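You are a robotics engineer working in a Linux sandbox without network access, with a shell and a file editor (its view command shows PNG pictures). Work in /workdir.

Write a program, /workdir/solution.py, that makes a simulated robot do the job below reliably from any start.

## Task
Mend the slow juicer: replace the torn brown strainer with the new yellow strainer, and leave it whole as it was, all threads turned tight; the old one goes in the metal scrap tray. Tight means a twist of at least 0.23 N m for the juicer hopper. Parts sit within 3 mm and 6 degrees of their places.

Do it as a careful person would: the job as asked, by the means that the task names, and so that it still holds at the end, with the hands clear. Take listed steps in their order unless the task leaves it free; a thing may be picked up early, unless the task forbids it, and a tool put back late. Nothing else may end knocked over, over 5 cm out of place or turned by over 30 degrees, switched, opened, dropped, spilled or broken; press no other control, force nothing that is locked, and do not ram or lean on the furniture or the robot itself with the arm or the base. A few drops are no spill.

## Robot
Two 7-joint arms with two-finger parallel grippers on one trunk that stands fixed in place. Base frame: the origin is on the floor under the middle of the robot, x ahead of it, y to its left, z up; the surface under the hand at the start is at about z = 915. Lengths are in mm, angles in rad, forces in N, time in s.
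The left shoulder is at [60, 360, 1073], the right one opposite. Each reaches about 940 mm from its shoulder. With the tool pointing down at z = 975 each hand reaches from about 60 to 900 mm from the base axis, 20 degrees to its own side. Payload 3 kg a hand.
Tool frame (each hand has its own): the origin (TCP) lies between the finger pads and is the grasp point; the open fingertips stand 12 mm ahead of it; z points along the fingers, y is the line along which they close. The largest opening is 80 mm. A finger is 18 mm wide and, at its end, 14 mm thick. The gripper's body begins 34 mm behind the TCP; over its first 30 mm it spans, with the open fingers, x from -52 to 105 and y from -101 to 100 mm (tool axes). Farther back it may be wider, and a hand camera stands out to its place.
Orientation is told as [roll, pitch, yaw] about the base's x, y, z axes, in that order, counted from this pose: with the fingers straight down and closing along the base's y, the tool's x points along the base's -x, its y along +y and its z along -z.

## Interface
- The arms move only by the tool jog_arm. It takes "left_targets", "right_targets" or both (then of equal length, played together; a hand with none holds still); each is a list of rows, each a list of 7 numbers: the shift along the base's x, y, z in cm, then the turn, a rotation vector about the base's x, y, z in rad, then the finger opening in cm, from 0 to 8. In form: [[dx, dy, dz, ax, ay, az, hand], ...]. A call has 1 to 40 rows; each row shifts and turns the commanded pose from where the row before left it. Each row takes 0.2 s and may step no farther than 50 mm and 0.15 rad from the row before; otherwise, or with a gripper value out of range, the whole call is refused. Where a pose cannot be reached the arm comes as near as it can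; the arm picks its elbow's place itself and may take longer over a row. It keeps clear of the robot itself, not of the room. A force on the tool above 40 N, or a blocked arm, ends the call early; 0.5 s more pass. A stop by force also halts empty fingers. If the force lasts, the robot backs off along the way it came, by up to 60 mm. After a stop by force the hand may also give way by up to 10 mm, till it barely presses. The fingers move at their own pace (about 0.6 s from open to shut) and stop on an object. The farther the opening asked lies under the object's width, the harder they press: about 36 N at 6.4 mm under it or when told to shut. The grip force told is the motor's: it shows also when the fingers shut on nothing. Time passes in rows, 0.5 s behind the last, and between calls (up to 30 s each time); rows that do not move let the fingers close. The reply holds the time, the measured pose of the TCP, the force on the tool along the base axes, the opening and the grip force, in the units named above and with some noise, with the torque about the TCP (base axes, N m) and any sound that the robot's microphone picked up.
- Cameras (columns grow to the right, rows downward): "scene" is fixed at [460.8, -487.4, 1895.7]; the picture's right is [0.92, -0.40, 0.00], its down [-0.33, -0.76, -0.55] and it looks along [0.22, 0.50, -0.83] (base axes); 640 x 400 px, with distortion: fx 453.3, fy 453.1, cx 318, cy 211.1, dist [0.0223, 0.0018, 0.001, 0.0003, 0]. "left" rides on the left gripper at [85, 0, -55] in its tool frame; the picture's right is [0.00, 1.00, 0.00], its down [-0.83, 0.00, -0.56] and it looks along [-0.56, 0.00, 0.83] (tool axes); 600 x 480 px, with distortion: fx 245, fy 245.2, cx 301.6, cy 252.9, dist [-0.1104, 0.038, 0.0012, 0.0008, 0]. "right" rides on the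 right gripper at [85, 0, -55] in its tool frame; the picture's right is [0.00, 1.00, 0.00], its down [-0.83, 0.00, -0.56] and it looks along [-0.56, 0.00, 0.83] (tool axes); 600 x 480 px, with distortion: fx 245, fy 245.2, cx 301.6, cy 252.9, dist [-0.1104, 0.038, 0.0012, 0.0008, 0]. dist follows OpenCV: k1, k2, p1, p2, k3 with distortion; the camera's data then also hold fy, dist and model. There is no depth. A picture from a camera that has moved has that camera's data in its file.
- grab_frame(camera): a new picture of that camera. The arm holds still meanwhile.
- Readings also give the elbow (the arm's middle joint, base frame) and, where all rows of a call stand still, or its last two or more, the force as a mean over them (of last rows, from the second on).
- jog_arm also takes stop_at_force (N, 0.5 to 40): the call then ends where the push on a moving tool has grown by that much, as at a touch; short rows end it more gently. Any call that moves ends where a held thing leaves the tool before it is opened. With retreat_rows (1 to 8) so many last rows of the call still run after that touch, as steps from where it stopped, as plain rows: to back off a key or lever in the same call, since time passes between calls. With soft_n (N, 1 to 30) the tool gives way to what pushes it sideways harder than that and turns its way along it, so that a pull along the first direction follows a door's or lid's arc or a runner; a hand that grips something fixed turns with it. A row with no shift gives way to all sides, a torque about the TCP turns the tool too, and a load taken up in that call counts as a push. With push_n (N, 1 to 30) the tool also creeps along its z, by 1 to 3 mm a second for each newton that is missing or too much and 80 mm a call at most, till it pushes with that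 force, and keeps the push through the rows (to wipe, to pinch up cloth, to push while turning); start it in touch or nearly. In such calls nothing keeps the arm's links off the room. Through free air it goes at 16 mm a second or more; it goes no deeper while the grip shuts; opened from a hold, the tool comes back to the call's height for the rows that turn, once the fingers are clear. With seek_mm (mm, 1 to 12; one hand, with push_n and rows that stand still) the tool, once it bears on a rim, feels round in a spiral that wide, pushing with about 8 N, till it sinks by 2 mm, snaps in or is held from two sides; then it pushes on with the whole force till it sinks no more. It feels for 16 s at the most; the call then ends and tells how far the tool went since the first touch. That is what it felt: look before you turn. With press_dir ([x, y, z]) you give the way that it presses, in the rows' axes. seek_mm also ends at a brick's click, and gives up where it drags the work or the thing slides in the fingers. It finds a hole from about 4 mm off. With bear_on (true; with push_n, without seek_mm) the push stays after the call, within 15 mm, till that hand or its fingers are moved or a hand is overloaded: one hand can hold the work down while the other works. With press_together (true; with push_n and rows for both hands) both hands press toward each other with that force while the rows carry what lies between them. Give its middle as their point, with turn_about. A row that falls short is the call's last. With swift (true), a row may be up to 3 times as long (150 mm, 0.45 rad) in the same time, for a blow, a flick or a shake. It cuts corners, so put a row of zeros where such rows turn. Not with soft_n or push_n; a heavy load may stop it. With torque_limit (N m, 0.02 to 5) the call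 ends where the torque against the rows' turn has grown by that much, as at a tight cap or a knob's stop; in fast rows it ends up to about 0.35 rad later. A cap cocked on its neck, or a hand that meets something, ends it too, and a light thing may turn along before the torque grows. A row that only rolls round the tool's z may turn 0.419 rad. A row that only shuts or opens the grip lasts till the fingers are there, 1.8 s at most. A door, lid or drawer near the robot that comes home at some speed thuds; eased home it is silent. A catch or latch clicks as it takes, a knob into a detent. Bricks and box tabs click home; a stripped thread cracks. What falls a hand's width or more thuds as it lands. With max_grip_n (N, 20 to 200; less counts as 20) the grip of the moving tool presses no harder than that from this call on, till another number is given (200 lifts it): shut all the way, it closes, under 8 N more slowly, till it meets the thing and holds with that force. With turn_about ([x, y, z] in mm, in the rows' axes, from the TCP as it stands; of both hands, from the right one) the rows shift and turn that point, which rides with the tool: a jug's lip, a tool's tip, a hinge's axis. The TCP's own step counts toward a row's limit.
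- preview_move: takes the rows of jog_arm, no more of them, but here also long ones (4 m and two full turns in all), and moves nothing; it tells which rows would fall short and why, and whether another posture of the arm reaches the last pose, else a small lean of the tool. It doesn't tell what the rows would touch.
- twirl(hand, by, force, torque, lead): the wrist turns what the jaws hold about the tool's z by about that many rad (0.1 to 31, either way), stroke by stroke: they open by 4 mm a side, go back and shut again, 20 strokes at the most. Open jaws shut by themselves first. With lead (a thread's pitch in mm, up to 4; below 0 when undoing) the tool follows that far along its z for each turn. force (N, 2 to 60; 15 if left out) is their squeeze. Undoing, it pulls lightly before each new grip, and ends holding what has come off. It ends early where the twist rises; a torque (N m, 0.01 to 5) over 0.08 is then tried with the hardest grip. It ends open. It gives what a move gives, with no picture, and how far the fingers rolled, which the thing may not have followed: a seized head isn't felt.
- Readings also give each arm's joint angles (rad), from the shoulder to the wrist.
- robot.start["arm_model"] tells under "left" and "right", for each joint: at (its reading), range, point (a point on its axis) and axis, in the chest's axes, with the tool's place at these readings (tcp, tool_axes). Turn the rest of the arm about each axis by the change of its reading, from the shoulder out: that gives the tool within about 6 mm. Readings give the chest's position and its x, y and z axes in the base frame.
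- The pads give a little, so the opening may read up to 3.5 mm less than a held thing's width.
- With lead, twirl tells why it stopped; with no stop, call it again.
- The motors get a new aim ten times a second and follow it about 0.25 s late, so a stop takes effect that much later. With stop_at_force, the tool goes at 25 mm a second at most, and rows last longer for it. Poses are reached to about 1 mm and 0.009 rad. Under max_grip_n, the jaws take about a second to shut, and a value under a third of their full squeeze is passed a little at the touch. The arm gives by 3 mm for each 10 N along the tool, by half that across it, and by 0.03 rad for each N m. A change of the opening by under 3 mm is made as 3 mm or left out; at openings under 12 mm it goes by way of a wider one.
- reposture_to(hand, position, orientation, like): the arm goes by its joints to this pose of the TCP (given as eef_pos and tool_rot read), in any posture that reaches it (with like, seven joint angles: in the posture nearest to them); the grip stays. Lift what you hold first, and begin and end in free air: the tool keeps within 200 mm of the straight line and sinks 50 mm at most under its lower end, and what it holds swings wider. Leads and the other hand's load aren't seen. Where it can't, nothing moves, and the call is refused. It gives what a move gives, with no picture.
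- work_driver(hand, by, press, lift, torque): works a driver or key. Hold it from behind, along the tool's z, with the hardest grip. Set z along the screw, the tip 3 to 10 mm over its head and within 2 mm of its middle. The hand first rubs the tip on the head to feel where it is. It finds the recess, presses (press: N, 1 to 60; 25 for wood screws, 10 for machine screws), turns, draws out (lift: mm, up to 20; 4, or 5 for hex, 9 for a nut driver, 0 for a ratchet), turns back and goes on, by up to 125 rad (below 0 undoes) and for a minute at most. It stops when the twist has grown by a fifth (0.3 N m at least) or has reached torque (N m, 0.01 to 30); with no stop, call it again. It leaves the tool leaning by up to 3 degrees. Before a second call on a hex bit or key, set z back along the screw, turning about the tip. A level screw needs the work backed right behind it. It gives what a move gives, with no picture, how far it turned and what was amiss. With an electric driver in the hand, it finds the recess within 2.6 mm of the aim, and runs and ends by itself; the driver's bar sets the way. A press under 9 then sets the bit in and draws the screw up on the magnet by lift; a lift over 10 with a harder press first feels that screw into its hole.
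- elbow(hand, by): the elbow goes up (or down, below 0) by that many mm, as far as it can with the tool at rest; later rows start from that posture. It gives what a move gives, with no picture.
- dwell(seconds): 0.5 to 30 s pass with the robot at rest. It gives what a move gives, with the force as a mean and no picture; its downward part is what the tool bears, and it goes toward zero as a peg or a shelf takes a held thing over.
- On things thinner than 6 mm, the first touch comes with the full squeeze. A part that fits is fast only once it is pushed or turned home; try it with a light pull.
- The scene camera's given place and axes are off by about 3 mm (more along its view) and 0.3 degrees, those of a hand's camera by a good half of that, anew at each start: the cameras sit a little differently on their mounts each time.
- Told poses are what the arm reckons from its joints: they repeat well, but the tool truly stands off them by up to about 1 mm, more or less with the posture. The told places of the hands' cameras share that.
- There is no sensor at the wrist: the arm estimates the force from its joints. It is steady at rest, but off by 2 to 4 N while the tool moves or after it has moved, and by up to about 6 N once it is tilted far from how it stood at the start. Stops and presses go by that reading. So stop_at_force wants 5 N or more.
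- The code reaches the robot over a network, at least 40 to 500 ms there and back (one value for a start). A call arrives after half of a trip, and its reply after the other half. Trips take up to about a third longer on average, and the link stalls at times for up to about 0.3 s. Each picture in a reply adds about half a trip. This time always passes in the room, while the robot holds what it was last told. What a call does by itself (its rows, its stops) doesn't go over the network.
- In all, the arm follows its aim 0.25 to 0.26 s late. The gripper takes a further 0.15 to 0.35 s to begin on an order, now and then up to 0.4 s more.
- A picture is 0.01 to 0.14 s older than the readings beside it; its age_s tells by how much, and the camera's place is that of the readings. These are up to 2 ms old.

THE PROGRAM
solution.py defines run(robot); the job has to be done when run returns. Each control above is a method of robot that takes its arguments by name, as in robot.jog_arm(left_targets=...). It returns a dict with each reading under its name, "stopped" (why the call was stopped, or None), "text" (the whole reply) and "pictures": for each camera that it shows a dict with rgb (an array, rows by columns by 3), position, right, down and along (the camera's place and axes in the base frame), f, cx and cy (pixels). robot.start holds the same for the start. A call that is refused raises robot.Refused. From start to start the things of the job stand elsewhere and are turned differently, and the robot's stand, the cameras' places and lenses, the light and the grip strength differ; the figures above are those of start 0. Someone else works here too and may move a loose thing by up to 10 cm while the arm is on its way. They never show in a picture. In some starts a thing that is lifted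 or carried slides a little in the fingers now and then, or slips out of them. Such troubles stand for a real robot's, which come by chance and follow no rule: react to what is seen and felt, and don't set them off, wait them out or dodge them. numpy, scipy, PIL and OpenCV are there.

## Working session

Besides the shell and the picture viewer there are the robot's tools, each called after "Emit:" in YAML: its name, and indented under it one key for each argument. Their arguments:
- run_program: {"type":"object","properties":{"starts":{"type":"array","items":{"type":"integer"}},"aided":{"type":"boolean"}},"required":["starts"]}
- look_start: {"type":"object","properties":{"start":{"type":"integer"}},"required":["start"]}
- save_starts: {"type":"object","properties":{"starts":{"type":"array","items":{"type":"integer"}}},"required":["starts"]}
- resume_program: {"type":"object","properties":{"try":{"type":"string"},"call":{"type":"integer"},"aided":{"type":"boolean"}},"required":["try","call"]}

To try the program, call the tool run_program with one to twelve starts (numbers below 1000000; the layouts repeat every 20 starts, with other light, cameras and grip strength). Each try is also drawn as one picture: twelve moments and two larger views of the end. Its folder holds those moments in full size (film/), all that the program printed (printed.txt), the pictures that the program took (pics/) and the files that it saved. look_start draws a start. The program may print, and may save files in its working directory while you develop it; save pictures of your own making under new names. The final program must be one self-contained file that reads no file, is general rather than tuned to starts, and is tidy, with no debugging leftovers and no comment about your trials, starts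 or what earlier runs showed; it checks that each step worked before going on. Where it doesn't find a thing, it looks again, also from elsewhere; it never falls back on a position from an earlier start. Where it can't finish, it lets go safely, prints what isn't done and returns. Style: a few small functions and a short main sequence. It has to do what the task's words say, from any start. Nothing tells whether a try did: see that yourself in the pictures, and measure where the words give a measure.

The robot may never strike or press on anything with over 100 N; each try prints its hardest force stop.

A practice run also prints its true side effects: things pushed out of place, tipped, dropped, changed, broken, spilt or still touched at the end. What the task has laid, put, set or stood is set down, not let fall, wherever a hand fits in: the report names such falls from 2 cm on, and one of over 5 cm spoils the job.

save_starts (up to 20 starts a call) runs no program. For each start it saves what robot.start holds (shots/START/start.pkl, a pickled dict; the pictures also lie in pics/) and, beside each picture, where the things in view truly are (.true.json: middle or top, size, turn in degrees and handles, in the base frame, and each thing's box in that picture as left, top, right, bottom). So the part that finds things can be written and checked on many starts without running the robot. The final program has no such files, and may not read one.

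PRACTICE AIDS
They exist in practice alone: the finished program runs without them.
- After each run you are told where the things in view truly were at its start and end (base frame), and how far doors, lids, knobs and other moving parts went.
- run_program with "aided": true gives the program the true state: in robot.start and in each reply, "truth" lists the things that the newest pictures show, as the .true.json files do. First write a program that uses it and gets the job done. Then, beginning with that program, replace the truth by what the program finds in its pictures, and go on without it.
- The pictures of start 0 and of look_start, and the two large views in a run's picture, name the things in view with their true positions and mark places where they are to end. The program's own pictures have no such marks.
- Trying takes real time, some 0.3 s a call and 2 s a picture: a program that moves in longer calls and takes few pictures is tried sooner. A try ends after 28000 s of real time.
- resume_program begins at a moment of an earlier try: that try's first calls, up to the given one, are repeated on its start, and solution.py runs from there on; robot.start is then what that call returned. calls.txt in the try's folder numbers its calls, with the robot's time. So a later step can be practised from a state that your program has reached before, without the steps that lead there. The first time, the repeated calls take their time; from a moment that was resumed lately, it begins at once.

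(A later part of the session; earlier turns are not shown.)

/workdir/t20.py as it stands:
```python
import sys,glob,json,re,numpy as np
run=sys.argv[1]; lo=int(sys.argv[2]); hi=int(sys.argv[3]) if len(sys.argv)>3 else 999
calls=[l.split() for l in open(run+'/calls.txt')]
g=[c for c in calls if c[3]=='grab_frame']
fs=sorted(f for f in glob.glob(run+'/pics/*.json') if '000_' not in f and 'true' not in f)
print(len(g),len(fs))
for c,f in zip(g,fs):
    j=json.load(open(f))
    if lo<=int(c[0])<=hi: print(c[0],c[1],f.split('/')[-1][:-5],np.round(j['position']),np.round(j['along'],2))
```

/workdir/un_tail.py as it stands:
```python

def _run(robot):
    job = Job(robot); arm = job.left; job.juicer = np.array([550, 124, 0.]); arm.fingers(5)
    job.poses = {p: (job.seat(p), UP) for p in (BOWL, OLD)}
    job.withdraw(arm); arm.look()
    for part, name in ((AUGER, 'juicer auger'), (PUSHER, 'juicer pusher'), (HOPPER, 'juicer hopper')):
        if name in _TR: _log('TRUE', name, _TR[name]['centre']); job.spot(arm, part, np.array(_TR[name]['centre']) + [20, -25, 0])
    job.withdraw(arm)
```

```bash
cd /workdir && cmp main.py runs/092_start130/solution.py && echo same; cat runs/092_*/printed.txt | head; python3 - <<'EOF'
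import cv2,glob,numpy as np
ims=[]
for d in sorted(glob.glob('runs/092_*')):
    f=sorted(glob.glob(d+'/film/*'))[-1]; im=cv2.resize(cv2.imread(f),(400,250),interpolation=cv2.INTER_AREA)
    cv2.putText(im,d[-3:],(5,22),0,0.8,(0,255,255),2); ims.append(im)
ims+=[np.zeros_like(ims[0])]*2
cv2.imwrite('pics/ends092.png',np.vstack([np.hstack(ims[i:i+4]) for i in (0,4,8)]))
EOF
for s in 130 132 133 138; do echo == $s; python3 t20.py runs/092_start$s 20 400 | awk 'NR>1{printf "%s:%s(%s %s %s %s) ",$1,$3,$4,$5,$6,$7}' | sed -E 's/_left/L/g; s/_right/R/g; s/\[ ?//g; s/\.\]?//g' | cut -c1-1900; echo; done
cat main.py dbg_tail.py un_tail.py > solution.py
```

```text
same
== 130
23:029L(528 112 1318) 30:038L(541 104 1329) 41:053L(527 112 1293) 50:064L(593 -18 1249) 61:079L(527 111 1228) 68:087L(540 105 1205) 79:101R(635 -28 1220) 82:105R(530 -2 1220) 85:108R(535 105 1220) 89:113R(537 3 1217) 96:121R(550 12 1189) 100:125R(458 -236 1170) 109:136R(458 -238 1196) 111:138R(458 -238 1196) 115:142L(542 103 1264) 120:148L(530 350 1093) 127:156L(546 351 1071) 132:161L(540 104 1265) 142:172L(527 111 1216) 147:178L(693 422 1086) 154:185L(708 422 1055) 159:191L(541 106 1267) 167:199L(527 112 1226) 172:205L(695 244 1098) 182:216L(394 300 1385) 185:219L(680 287 1143) 188:222L(601 296 1167) 191:226L(682 398 1143) 194:229L(656 177 1238) 197:233L(677 260 1205) 199:235L(677 260 1205) 202:238L(684 359 1205) 205:241L(652 161 1237) 210:247L(745 248 1082) 217:254L(758 245 1043) 222:260L(573 -18 1273) 237:276L(527 112 1293) 242:281L(680 500 1093) 249:288L(694 505 1065) 254:294L(541 104 1348) 262:302L(528 112 1318) 

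== 132
23:028L(490 92 1319) 34:042L(504 85 1330) 45:057L(489 93 1295) 54:068L(548 -40 1251) 65:082L(491 94 1226) 72:090L(503 85 1204) 83:104R(596 -49 1221) 86:108R(492 -26 1220) 89:111R(496 84 1220) 93:116R(499 -19 1216) 100:124R(511 -10 1189) 105:130R(456 -212 1169) 114:140R(457 -215 1195) 116:142R(457 -215 1195) 120:147L(503 85 1265) 125:153L(474 309 1091) 128:156L(476 285 1105) 135:164L(486 283 1080) 140:169L(542 119 1267) 151:181L(536 133 1216) 156:187L(688 240 1085) 162:194L(394 299 1385) 165:197L(659 180 1194) 168:200L(607 197 1221) 171:203L(681 287 1144) 174:207L(620 82 1229) 179:213L(681 176 1085) 186:220L(695 172 1055) 191:225L(503 84 1267) 202:237L(492 93 1227) 207:243L(698 361 1098) 214:250L(712 361 1056) 219:256L(533 -32 1287) 233:271L(492 94 1294) 238:276L(672 481 1094) 247:285L(686 485 1064) 252:291L(503 86 1347) 260:299L(489 91 1319) 

== 133
23:028L(484 131 1319) 30:037L(498 125 1329) 41:052L(483 130 1294) 50:063L(551 3 1251) 61:077L(484 133 1226) 68:085L(498 125 1205) 79:099R(597 -4 1221) 82:103R(491 10 1220) 85:106R(490 121 1220) 89:111R(499 17 1216) 99:122R(510 27 1188) 103:126R(500 -258 1169) 112:137R(502 -257 1195) 114:139R(502 -257 1195) 118:144L(498 124 1264) 123:149L(425 369 1090) 126:152L(405 374 1061) 133:160L(431 372 1042) 138:166L(496 126 1266) 148:177L(484 132 1217) 153:183L(709 404 1085) 160:190L(724 404 1055) 165:196L(497 124 1267) 173:204L(484 131 1227) 178:210L(696 261 1098) 189:221L(709 259 1058) 194:227L(533 8 1288) 214:248L(484 132 1293) 219:254L(684 485 1093) 226:261L(698 490 1064) 232:268L(394 300 1384) 235:271L(667 500 1141) 238:274L(588 484 1143) 241:277L(633 607 1143) 244:280L(683 391 1143) 263:301L(393 302 1383) 266:305L(670 492 1144) 269:308L(640 485 1142) 272:311L(640 591 1144) 275:314L(684 389 1142) 293:334L(682 487 1092) 300:341L(697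 489 1065) 305:346L(497 125 1347) 313:355L(485 130 1319) 

== 138
23:028L(455 155 1317) 34:042L(469 149 1329) 45:057L(457 155 1292) 54:068L(523 26 1249) 65:082L(457 154 1226) 72:090L(469 148 1205) 79:098L(394 299 1385) 82:102L(646 320 1144) 85:106L(557 326 1162) 88:109L(655 435 1143) 91:112L(640 205 1201) 108:134L(394 300 1384) 111:137L(658 270 1148) 114:140L(569 283 1200) 117:144L(677 383 1143) 120:147L(642 156 1214) 137:167L(699 308 1085) 144:175L(715 306 1056) 153:185R(575 22 1221) 156:188R(467 32 1220) 159:191R(458 142 1220) 163:196R(473 40 1217) 170:204R(485 50 1188) 174:208R(419 -216 1171) 183:218R(420 -215 1195) 185:220R(420 -215 1195) 189:225L(469 149 1264) 194:230L(488 380 1092) 201:238L(496 370 1071) 206:243L(505 185 1267) 216:254L(497 197 1215) 221:259L(698 309 1086) 228:267L(713 307 1055) 233:272L(469 149 1266) 242:281L(456 156 1226) 247:287L(679 430 1098) 255:295L(694 431 1058) 260:301L(507 33 1287) 275:317L(456 156 1293) 280:322L(618 539 1093) 288:330L(633 544 1064) 293:336L(469 148 1347) 301:344L(456 154 1318) 
```

Emit:
resume_program:
  try: "081_start3"
  call: 76
  aided: true

```text
start 3: the program ran to its end; ended at 248 s after 40 calls; force stops 0; side effects: none; picture: runs/093_start3/film.png
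truly, at the start (base frame, mm): slow juicer middle [549.0, 123.0, 1017.0], turned -111.0 degrees; new yellow strainer middle [491.0, 418.0, 960.0], turned -142.0 degrees; juicer pusher middle [550.0, 124.0, 1180.0], turned -111.0 degrees; juicer hopper middle [550.0, 124.0, 1152.0], turned -111.0 degrees; torn brown strainer middle [550.0, 124.0, 1082.0], turned -111.0 degrees; scrap tray top [528.0, -194.0, 919.0], turned -122.0 degrees
truly, at the end (base frame, mm): slow juicer middle [549.0, 122.0, 1017.0], turned -111.0 degrees; new yellow strainer middle [491.0, 418.0, 960.0], turned -142.0 degrees; juicer auger middle [799.0, 298.0, 951.0], turned -90.0 degrees; juicer pusher middle [738.0, 571.0, 955.0], turned -68.0 degrees; juicer hopper middle [796.0, 437.0, 957.0], turned -79.0 degrees; torn brown strainer middle [550.0, 124.0, 1082.0], turned -111.0 degrees; scrap tray top [528.0, -194.0, 919.0], turned -122.0 degrees; small white board middle [555.0, 373.0, 919.0], turned -64.0 degrees; metal scrap tray middle [528.0, -194.0, 929.0], turned -122.0 degrees
truly, parts that move: hand coffee mill crank turns from 0 (shut) to 360 (open) degrees: 0 at the start, 0 to 0 on the way, 0 at the end; salad spinner lid turns from 0 (shut) to 100 (open) degrees: -0 at the start, -0 to -0 on the way, -0 at the end; hand coffee mill grounds drawer slides from 0 (shut) to 75 (open) mm: 0 at the start, 0 to 0 on the way, 0 at the end; salad spinner basket turns from 0 (shut) to 90 (open) degrees: 0 at the start, 0 to 0 on the way, 0 at the end; salad spinner crank turns from 0 (shut) to 360 (open) degrees: -0 at the start, -0 to -0 on the way, -0 at the end
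```

```bash
cd /workdir && cp main.py solution.py; grep -E "TRUE|FIT|Trace|Error" runs/093_*/out.txt | cut -c1-170; cmp solution.py runs/092_start130/solution.py && echo restored
```

```text
TRUE juicer auger [799.0, 298.0, 951.0]
  FIT SCREW 0.53 0.55 0.40 0.50 [797.6 296.6 987. ] [-0.  0.] err [-1.4 -1.4 -0. ] - 0.54 0.52 0.31
TRUE juicer pusher [738.0, 571.0, 955.0]
  FIT PLUG 0.64 0.63 0.67 0.60 [740.  570.1 992.4] [ 0. -0.] err [ 2.  -0.9 -2.6] - 0.65 0.47 0.22
TRUE juicer hopper [796.0, 437.0, 957.0]
  FIT FUNNEL 0.79 0.78 0.78 0.77 [797.5 435.2 996.5] [0.1 0. ] err [ 1.4 -1.8 -3. ] - 0.79 0.78 -
restored
```

View /workdir/pics/ends092.png

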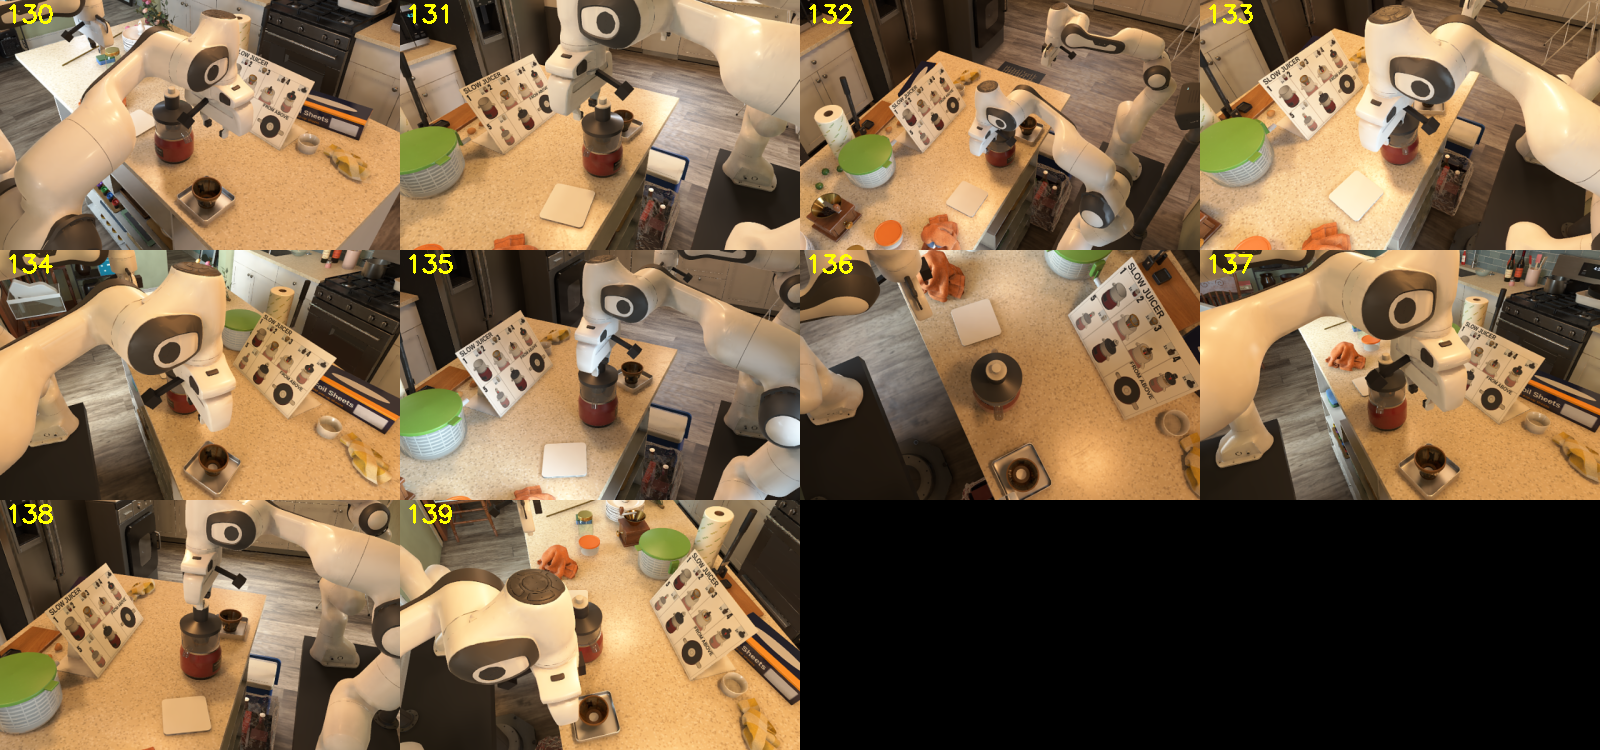

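```bash
cd /workdir && python3 - <<'EOF'
import cv2,numpy as np
sel={130:['205','219','226','247'],132:['187','197','203','213'],133:['261','271','274','308'],138:['090','102','106','137']}
rows=[]
for s,ns in sel.items():
    r=[]
    for n in ns:
        im=cv2.resize(cv2.imread(f'runs/092_start{s}/pics/{n}_left.png')[:400],(390,260),interpolation=cv2.INTER_AREA)
        cv2.putText(im,f'{s}:{n}',(5,20),0,0.6,(0,255,255),2); r.append(im)
    rows.append(np.hstack(r))
cv2.imwrite('pics/rec092.png',np.vstack(rows))
EOF
sed -n 170,182p runs/092_start130/calls.txt | tr '\n' ';'; echo; for s in 131 134 135 136 137 139; do echo -n "$s looks: "; grep -c grab_frame runs/092_start$s/calls.txt; done; cmp solution.py runs/092_start130/solution.py && echo "solution.py is the tested file"; grep -nE "open\(|pickle|truth|import " solution.py
```

```text
170 343.0 s jog_arm;171 344.0 s jog_arm;172 344.3 s grab_frame;173 346.7 s jog_arm;174 347.7 s jog_arm;175 350.5 s jog_arm;176 352.5 s jog_arm;177 354.5 s jog_arm;178 356.1 s jog_arm;179 357.3 s jog_arm;180 362.3 s jog_arm;181 363.3 s jog_arm;182 363.6 s grab_frame;
131 looks: 37
134 looks: 37
135 looks: 37
136 looks: 38
137 looks: 37
139 looks: 38
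solution.py is the tested file
6:from collections import namedtuple
7:from functools import partial
9:import cv2
10:import numpy as np
11:from scipy.spatial.transform import Rotation
```

View /workdir/pics/rec092.png

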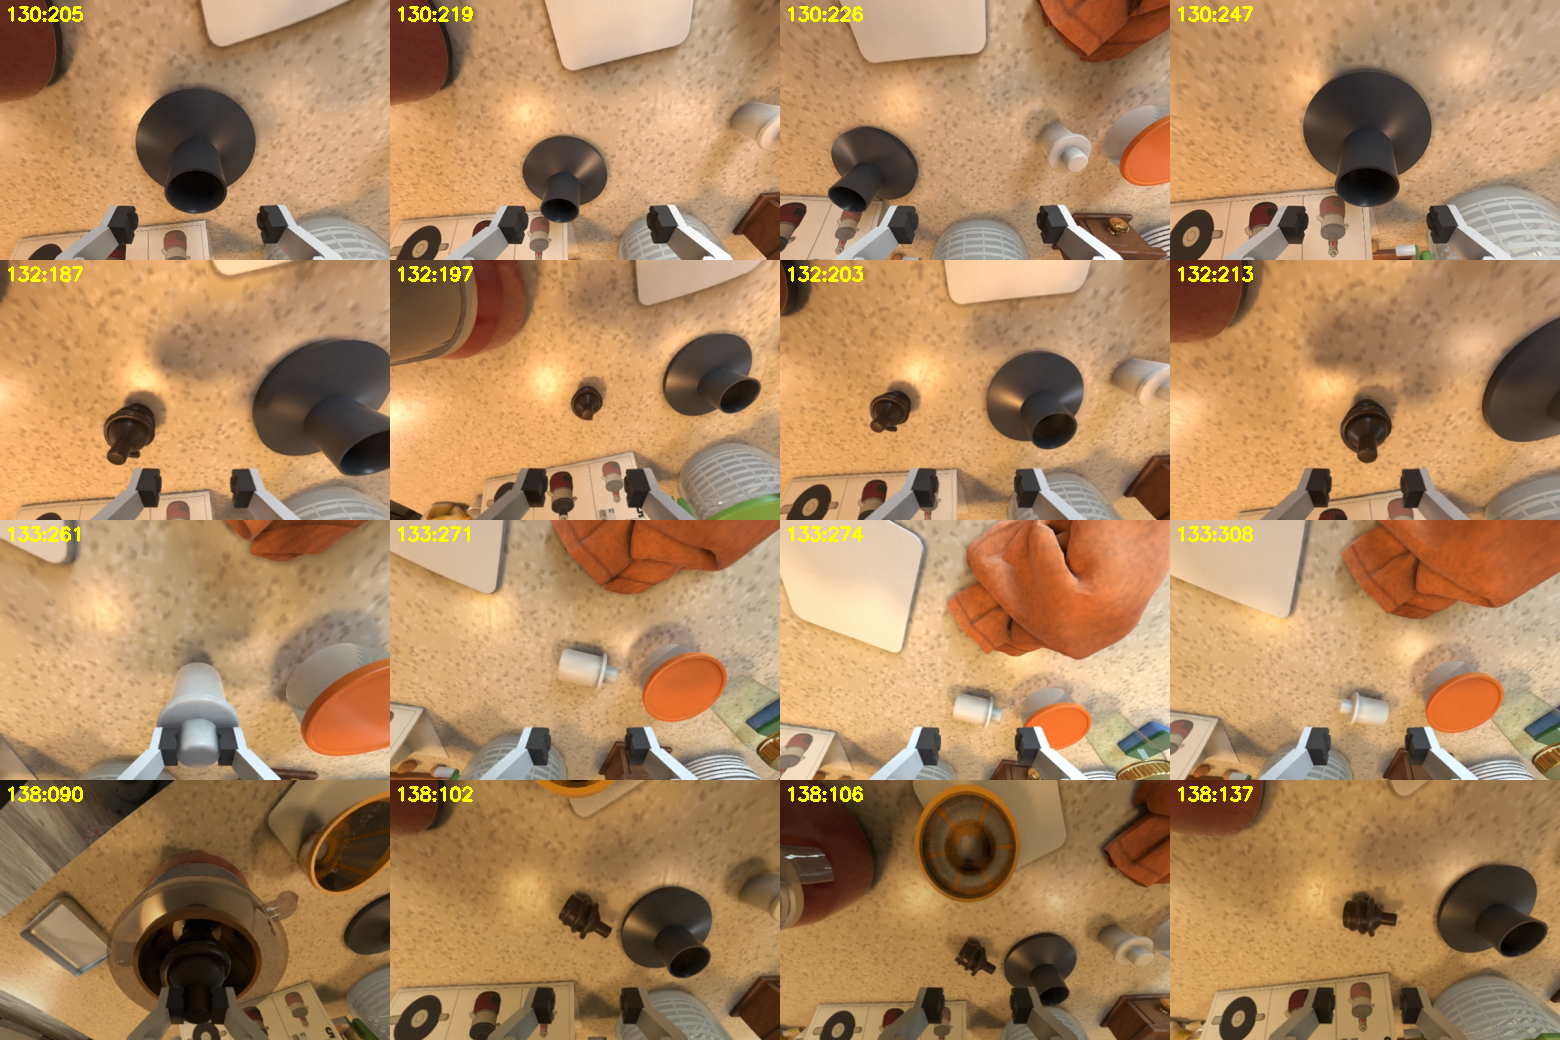

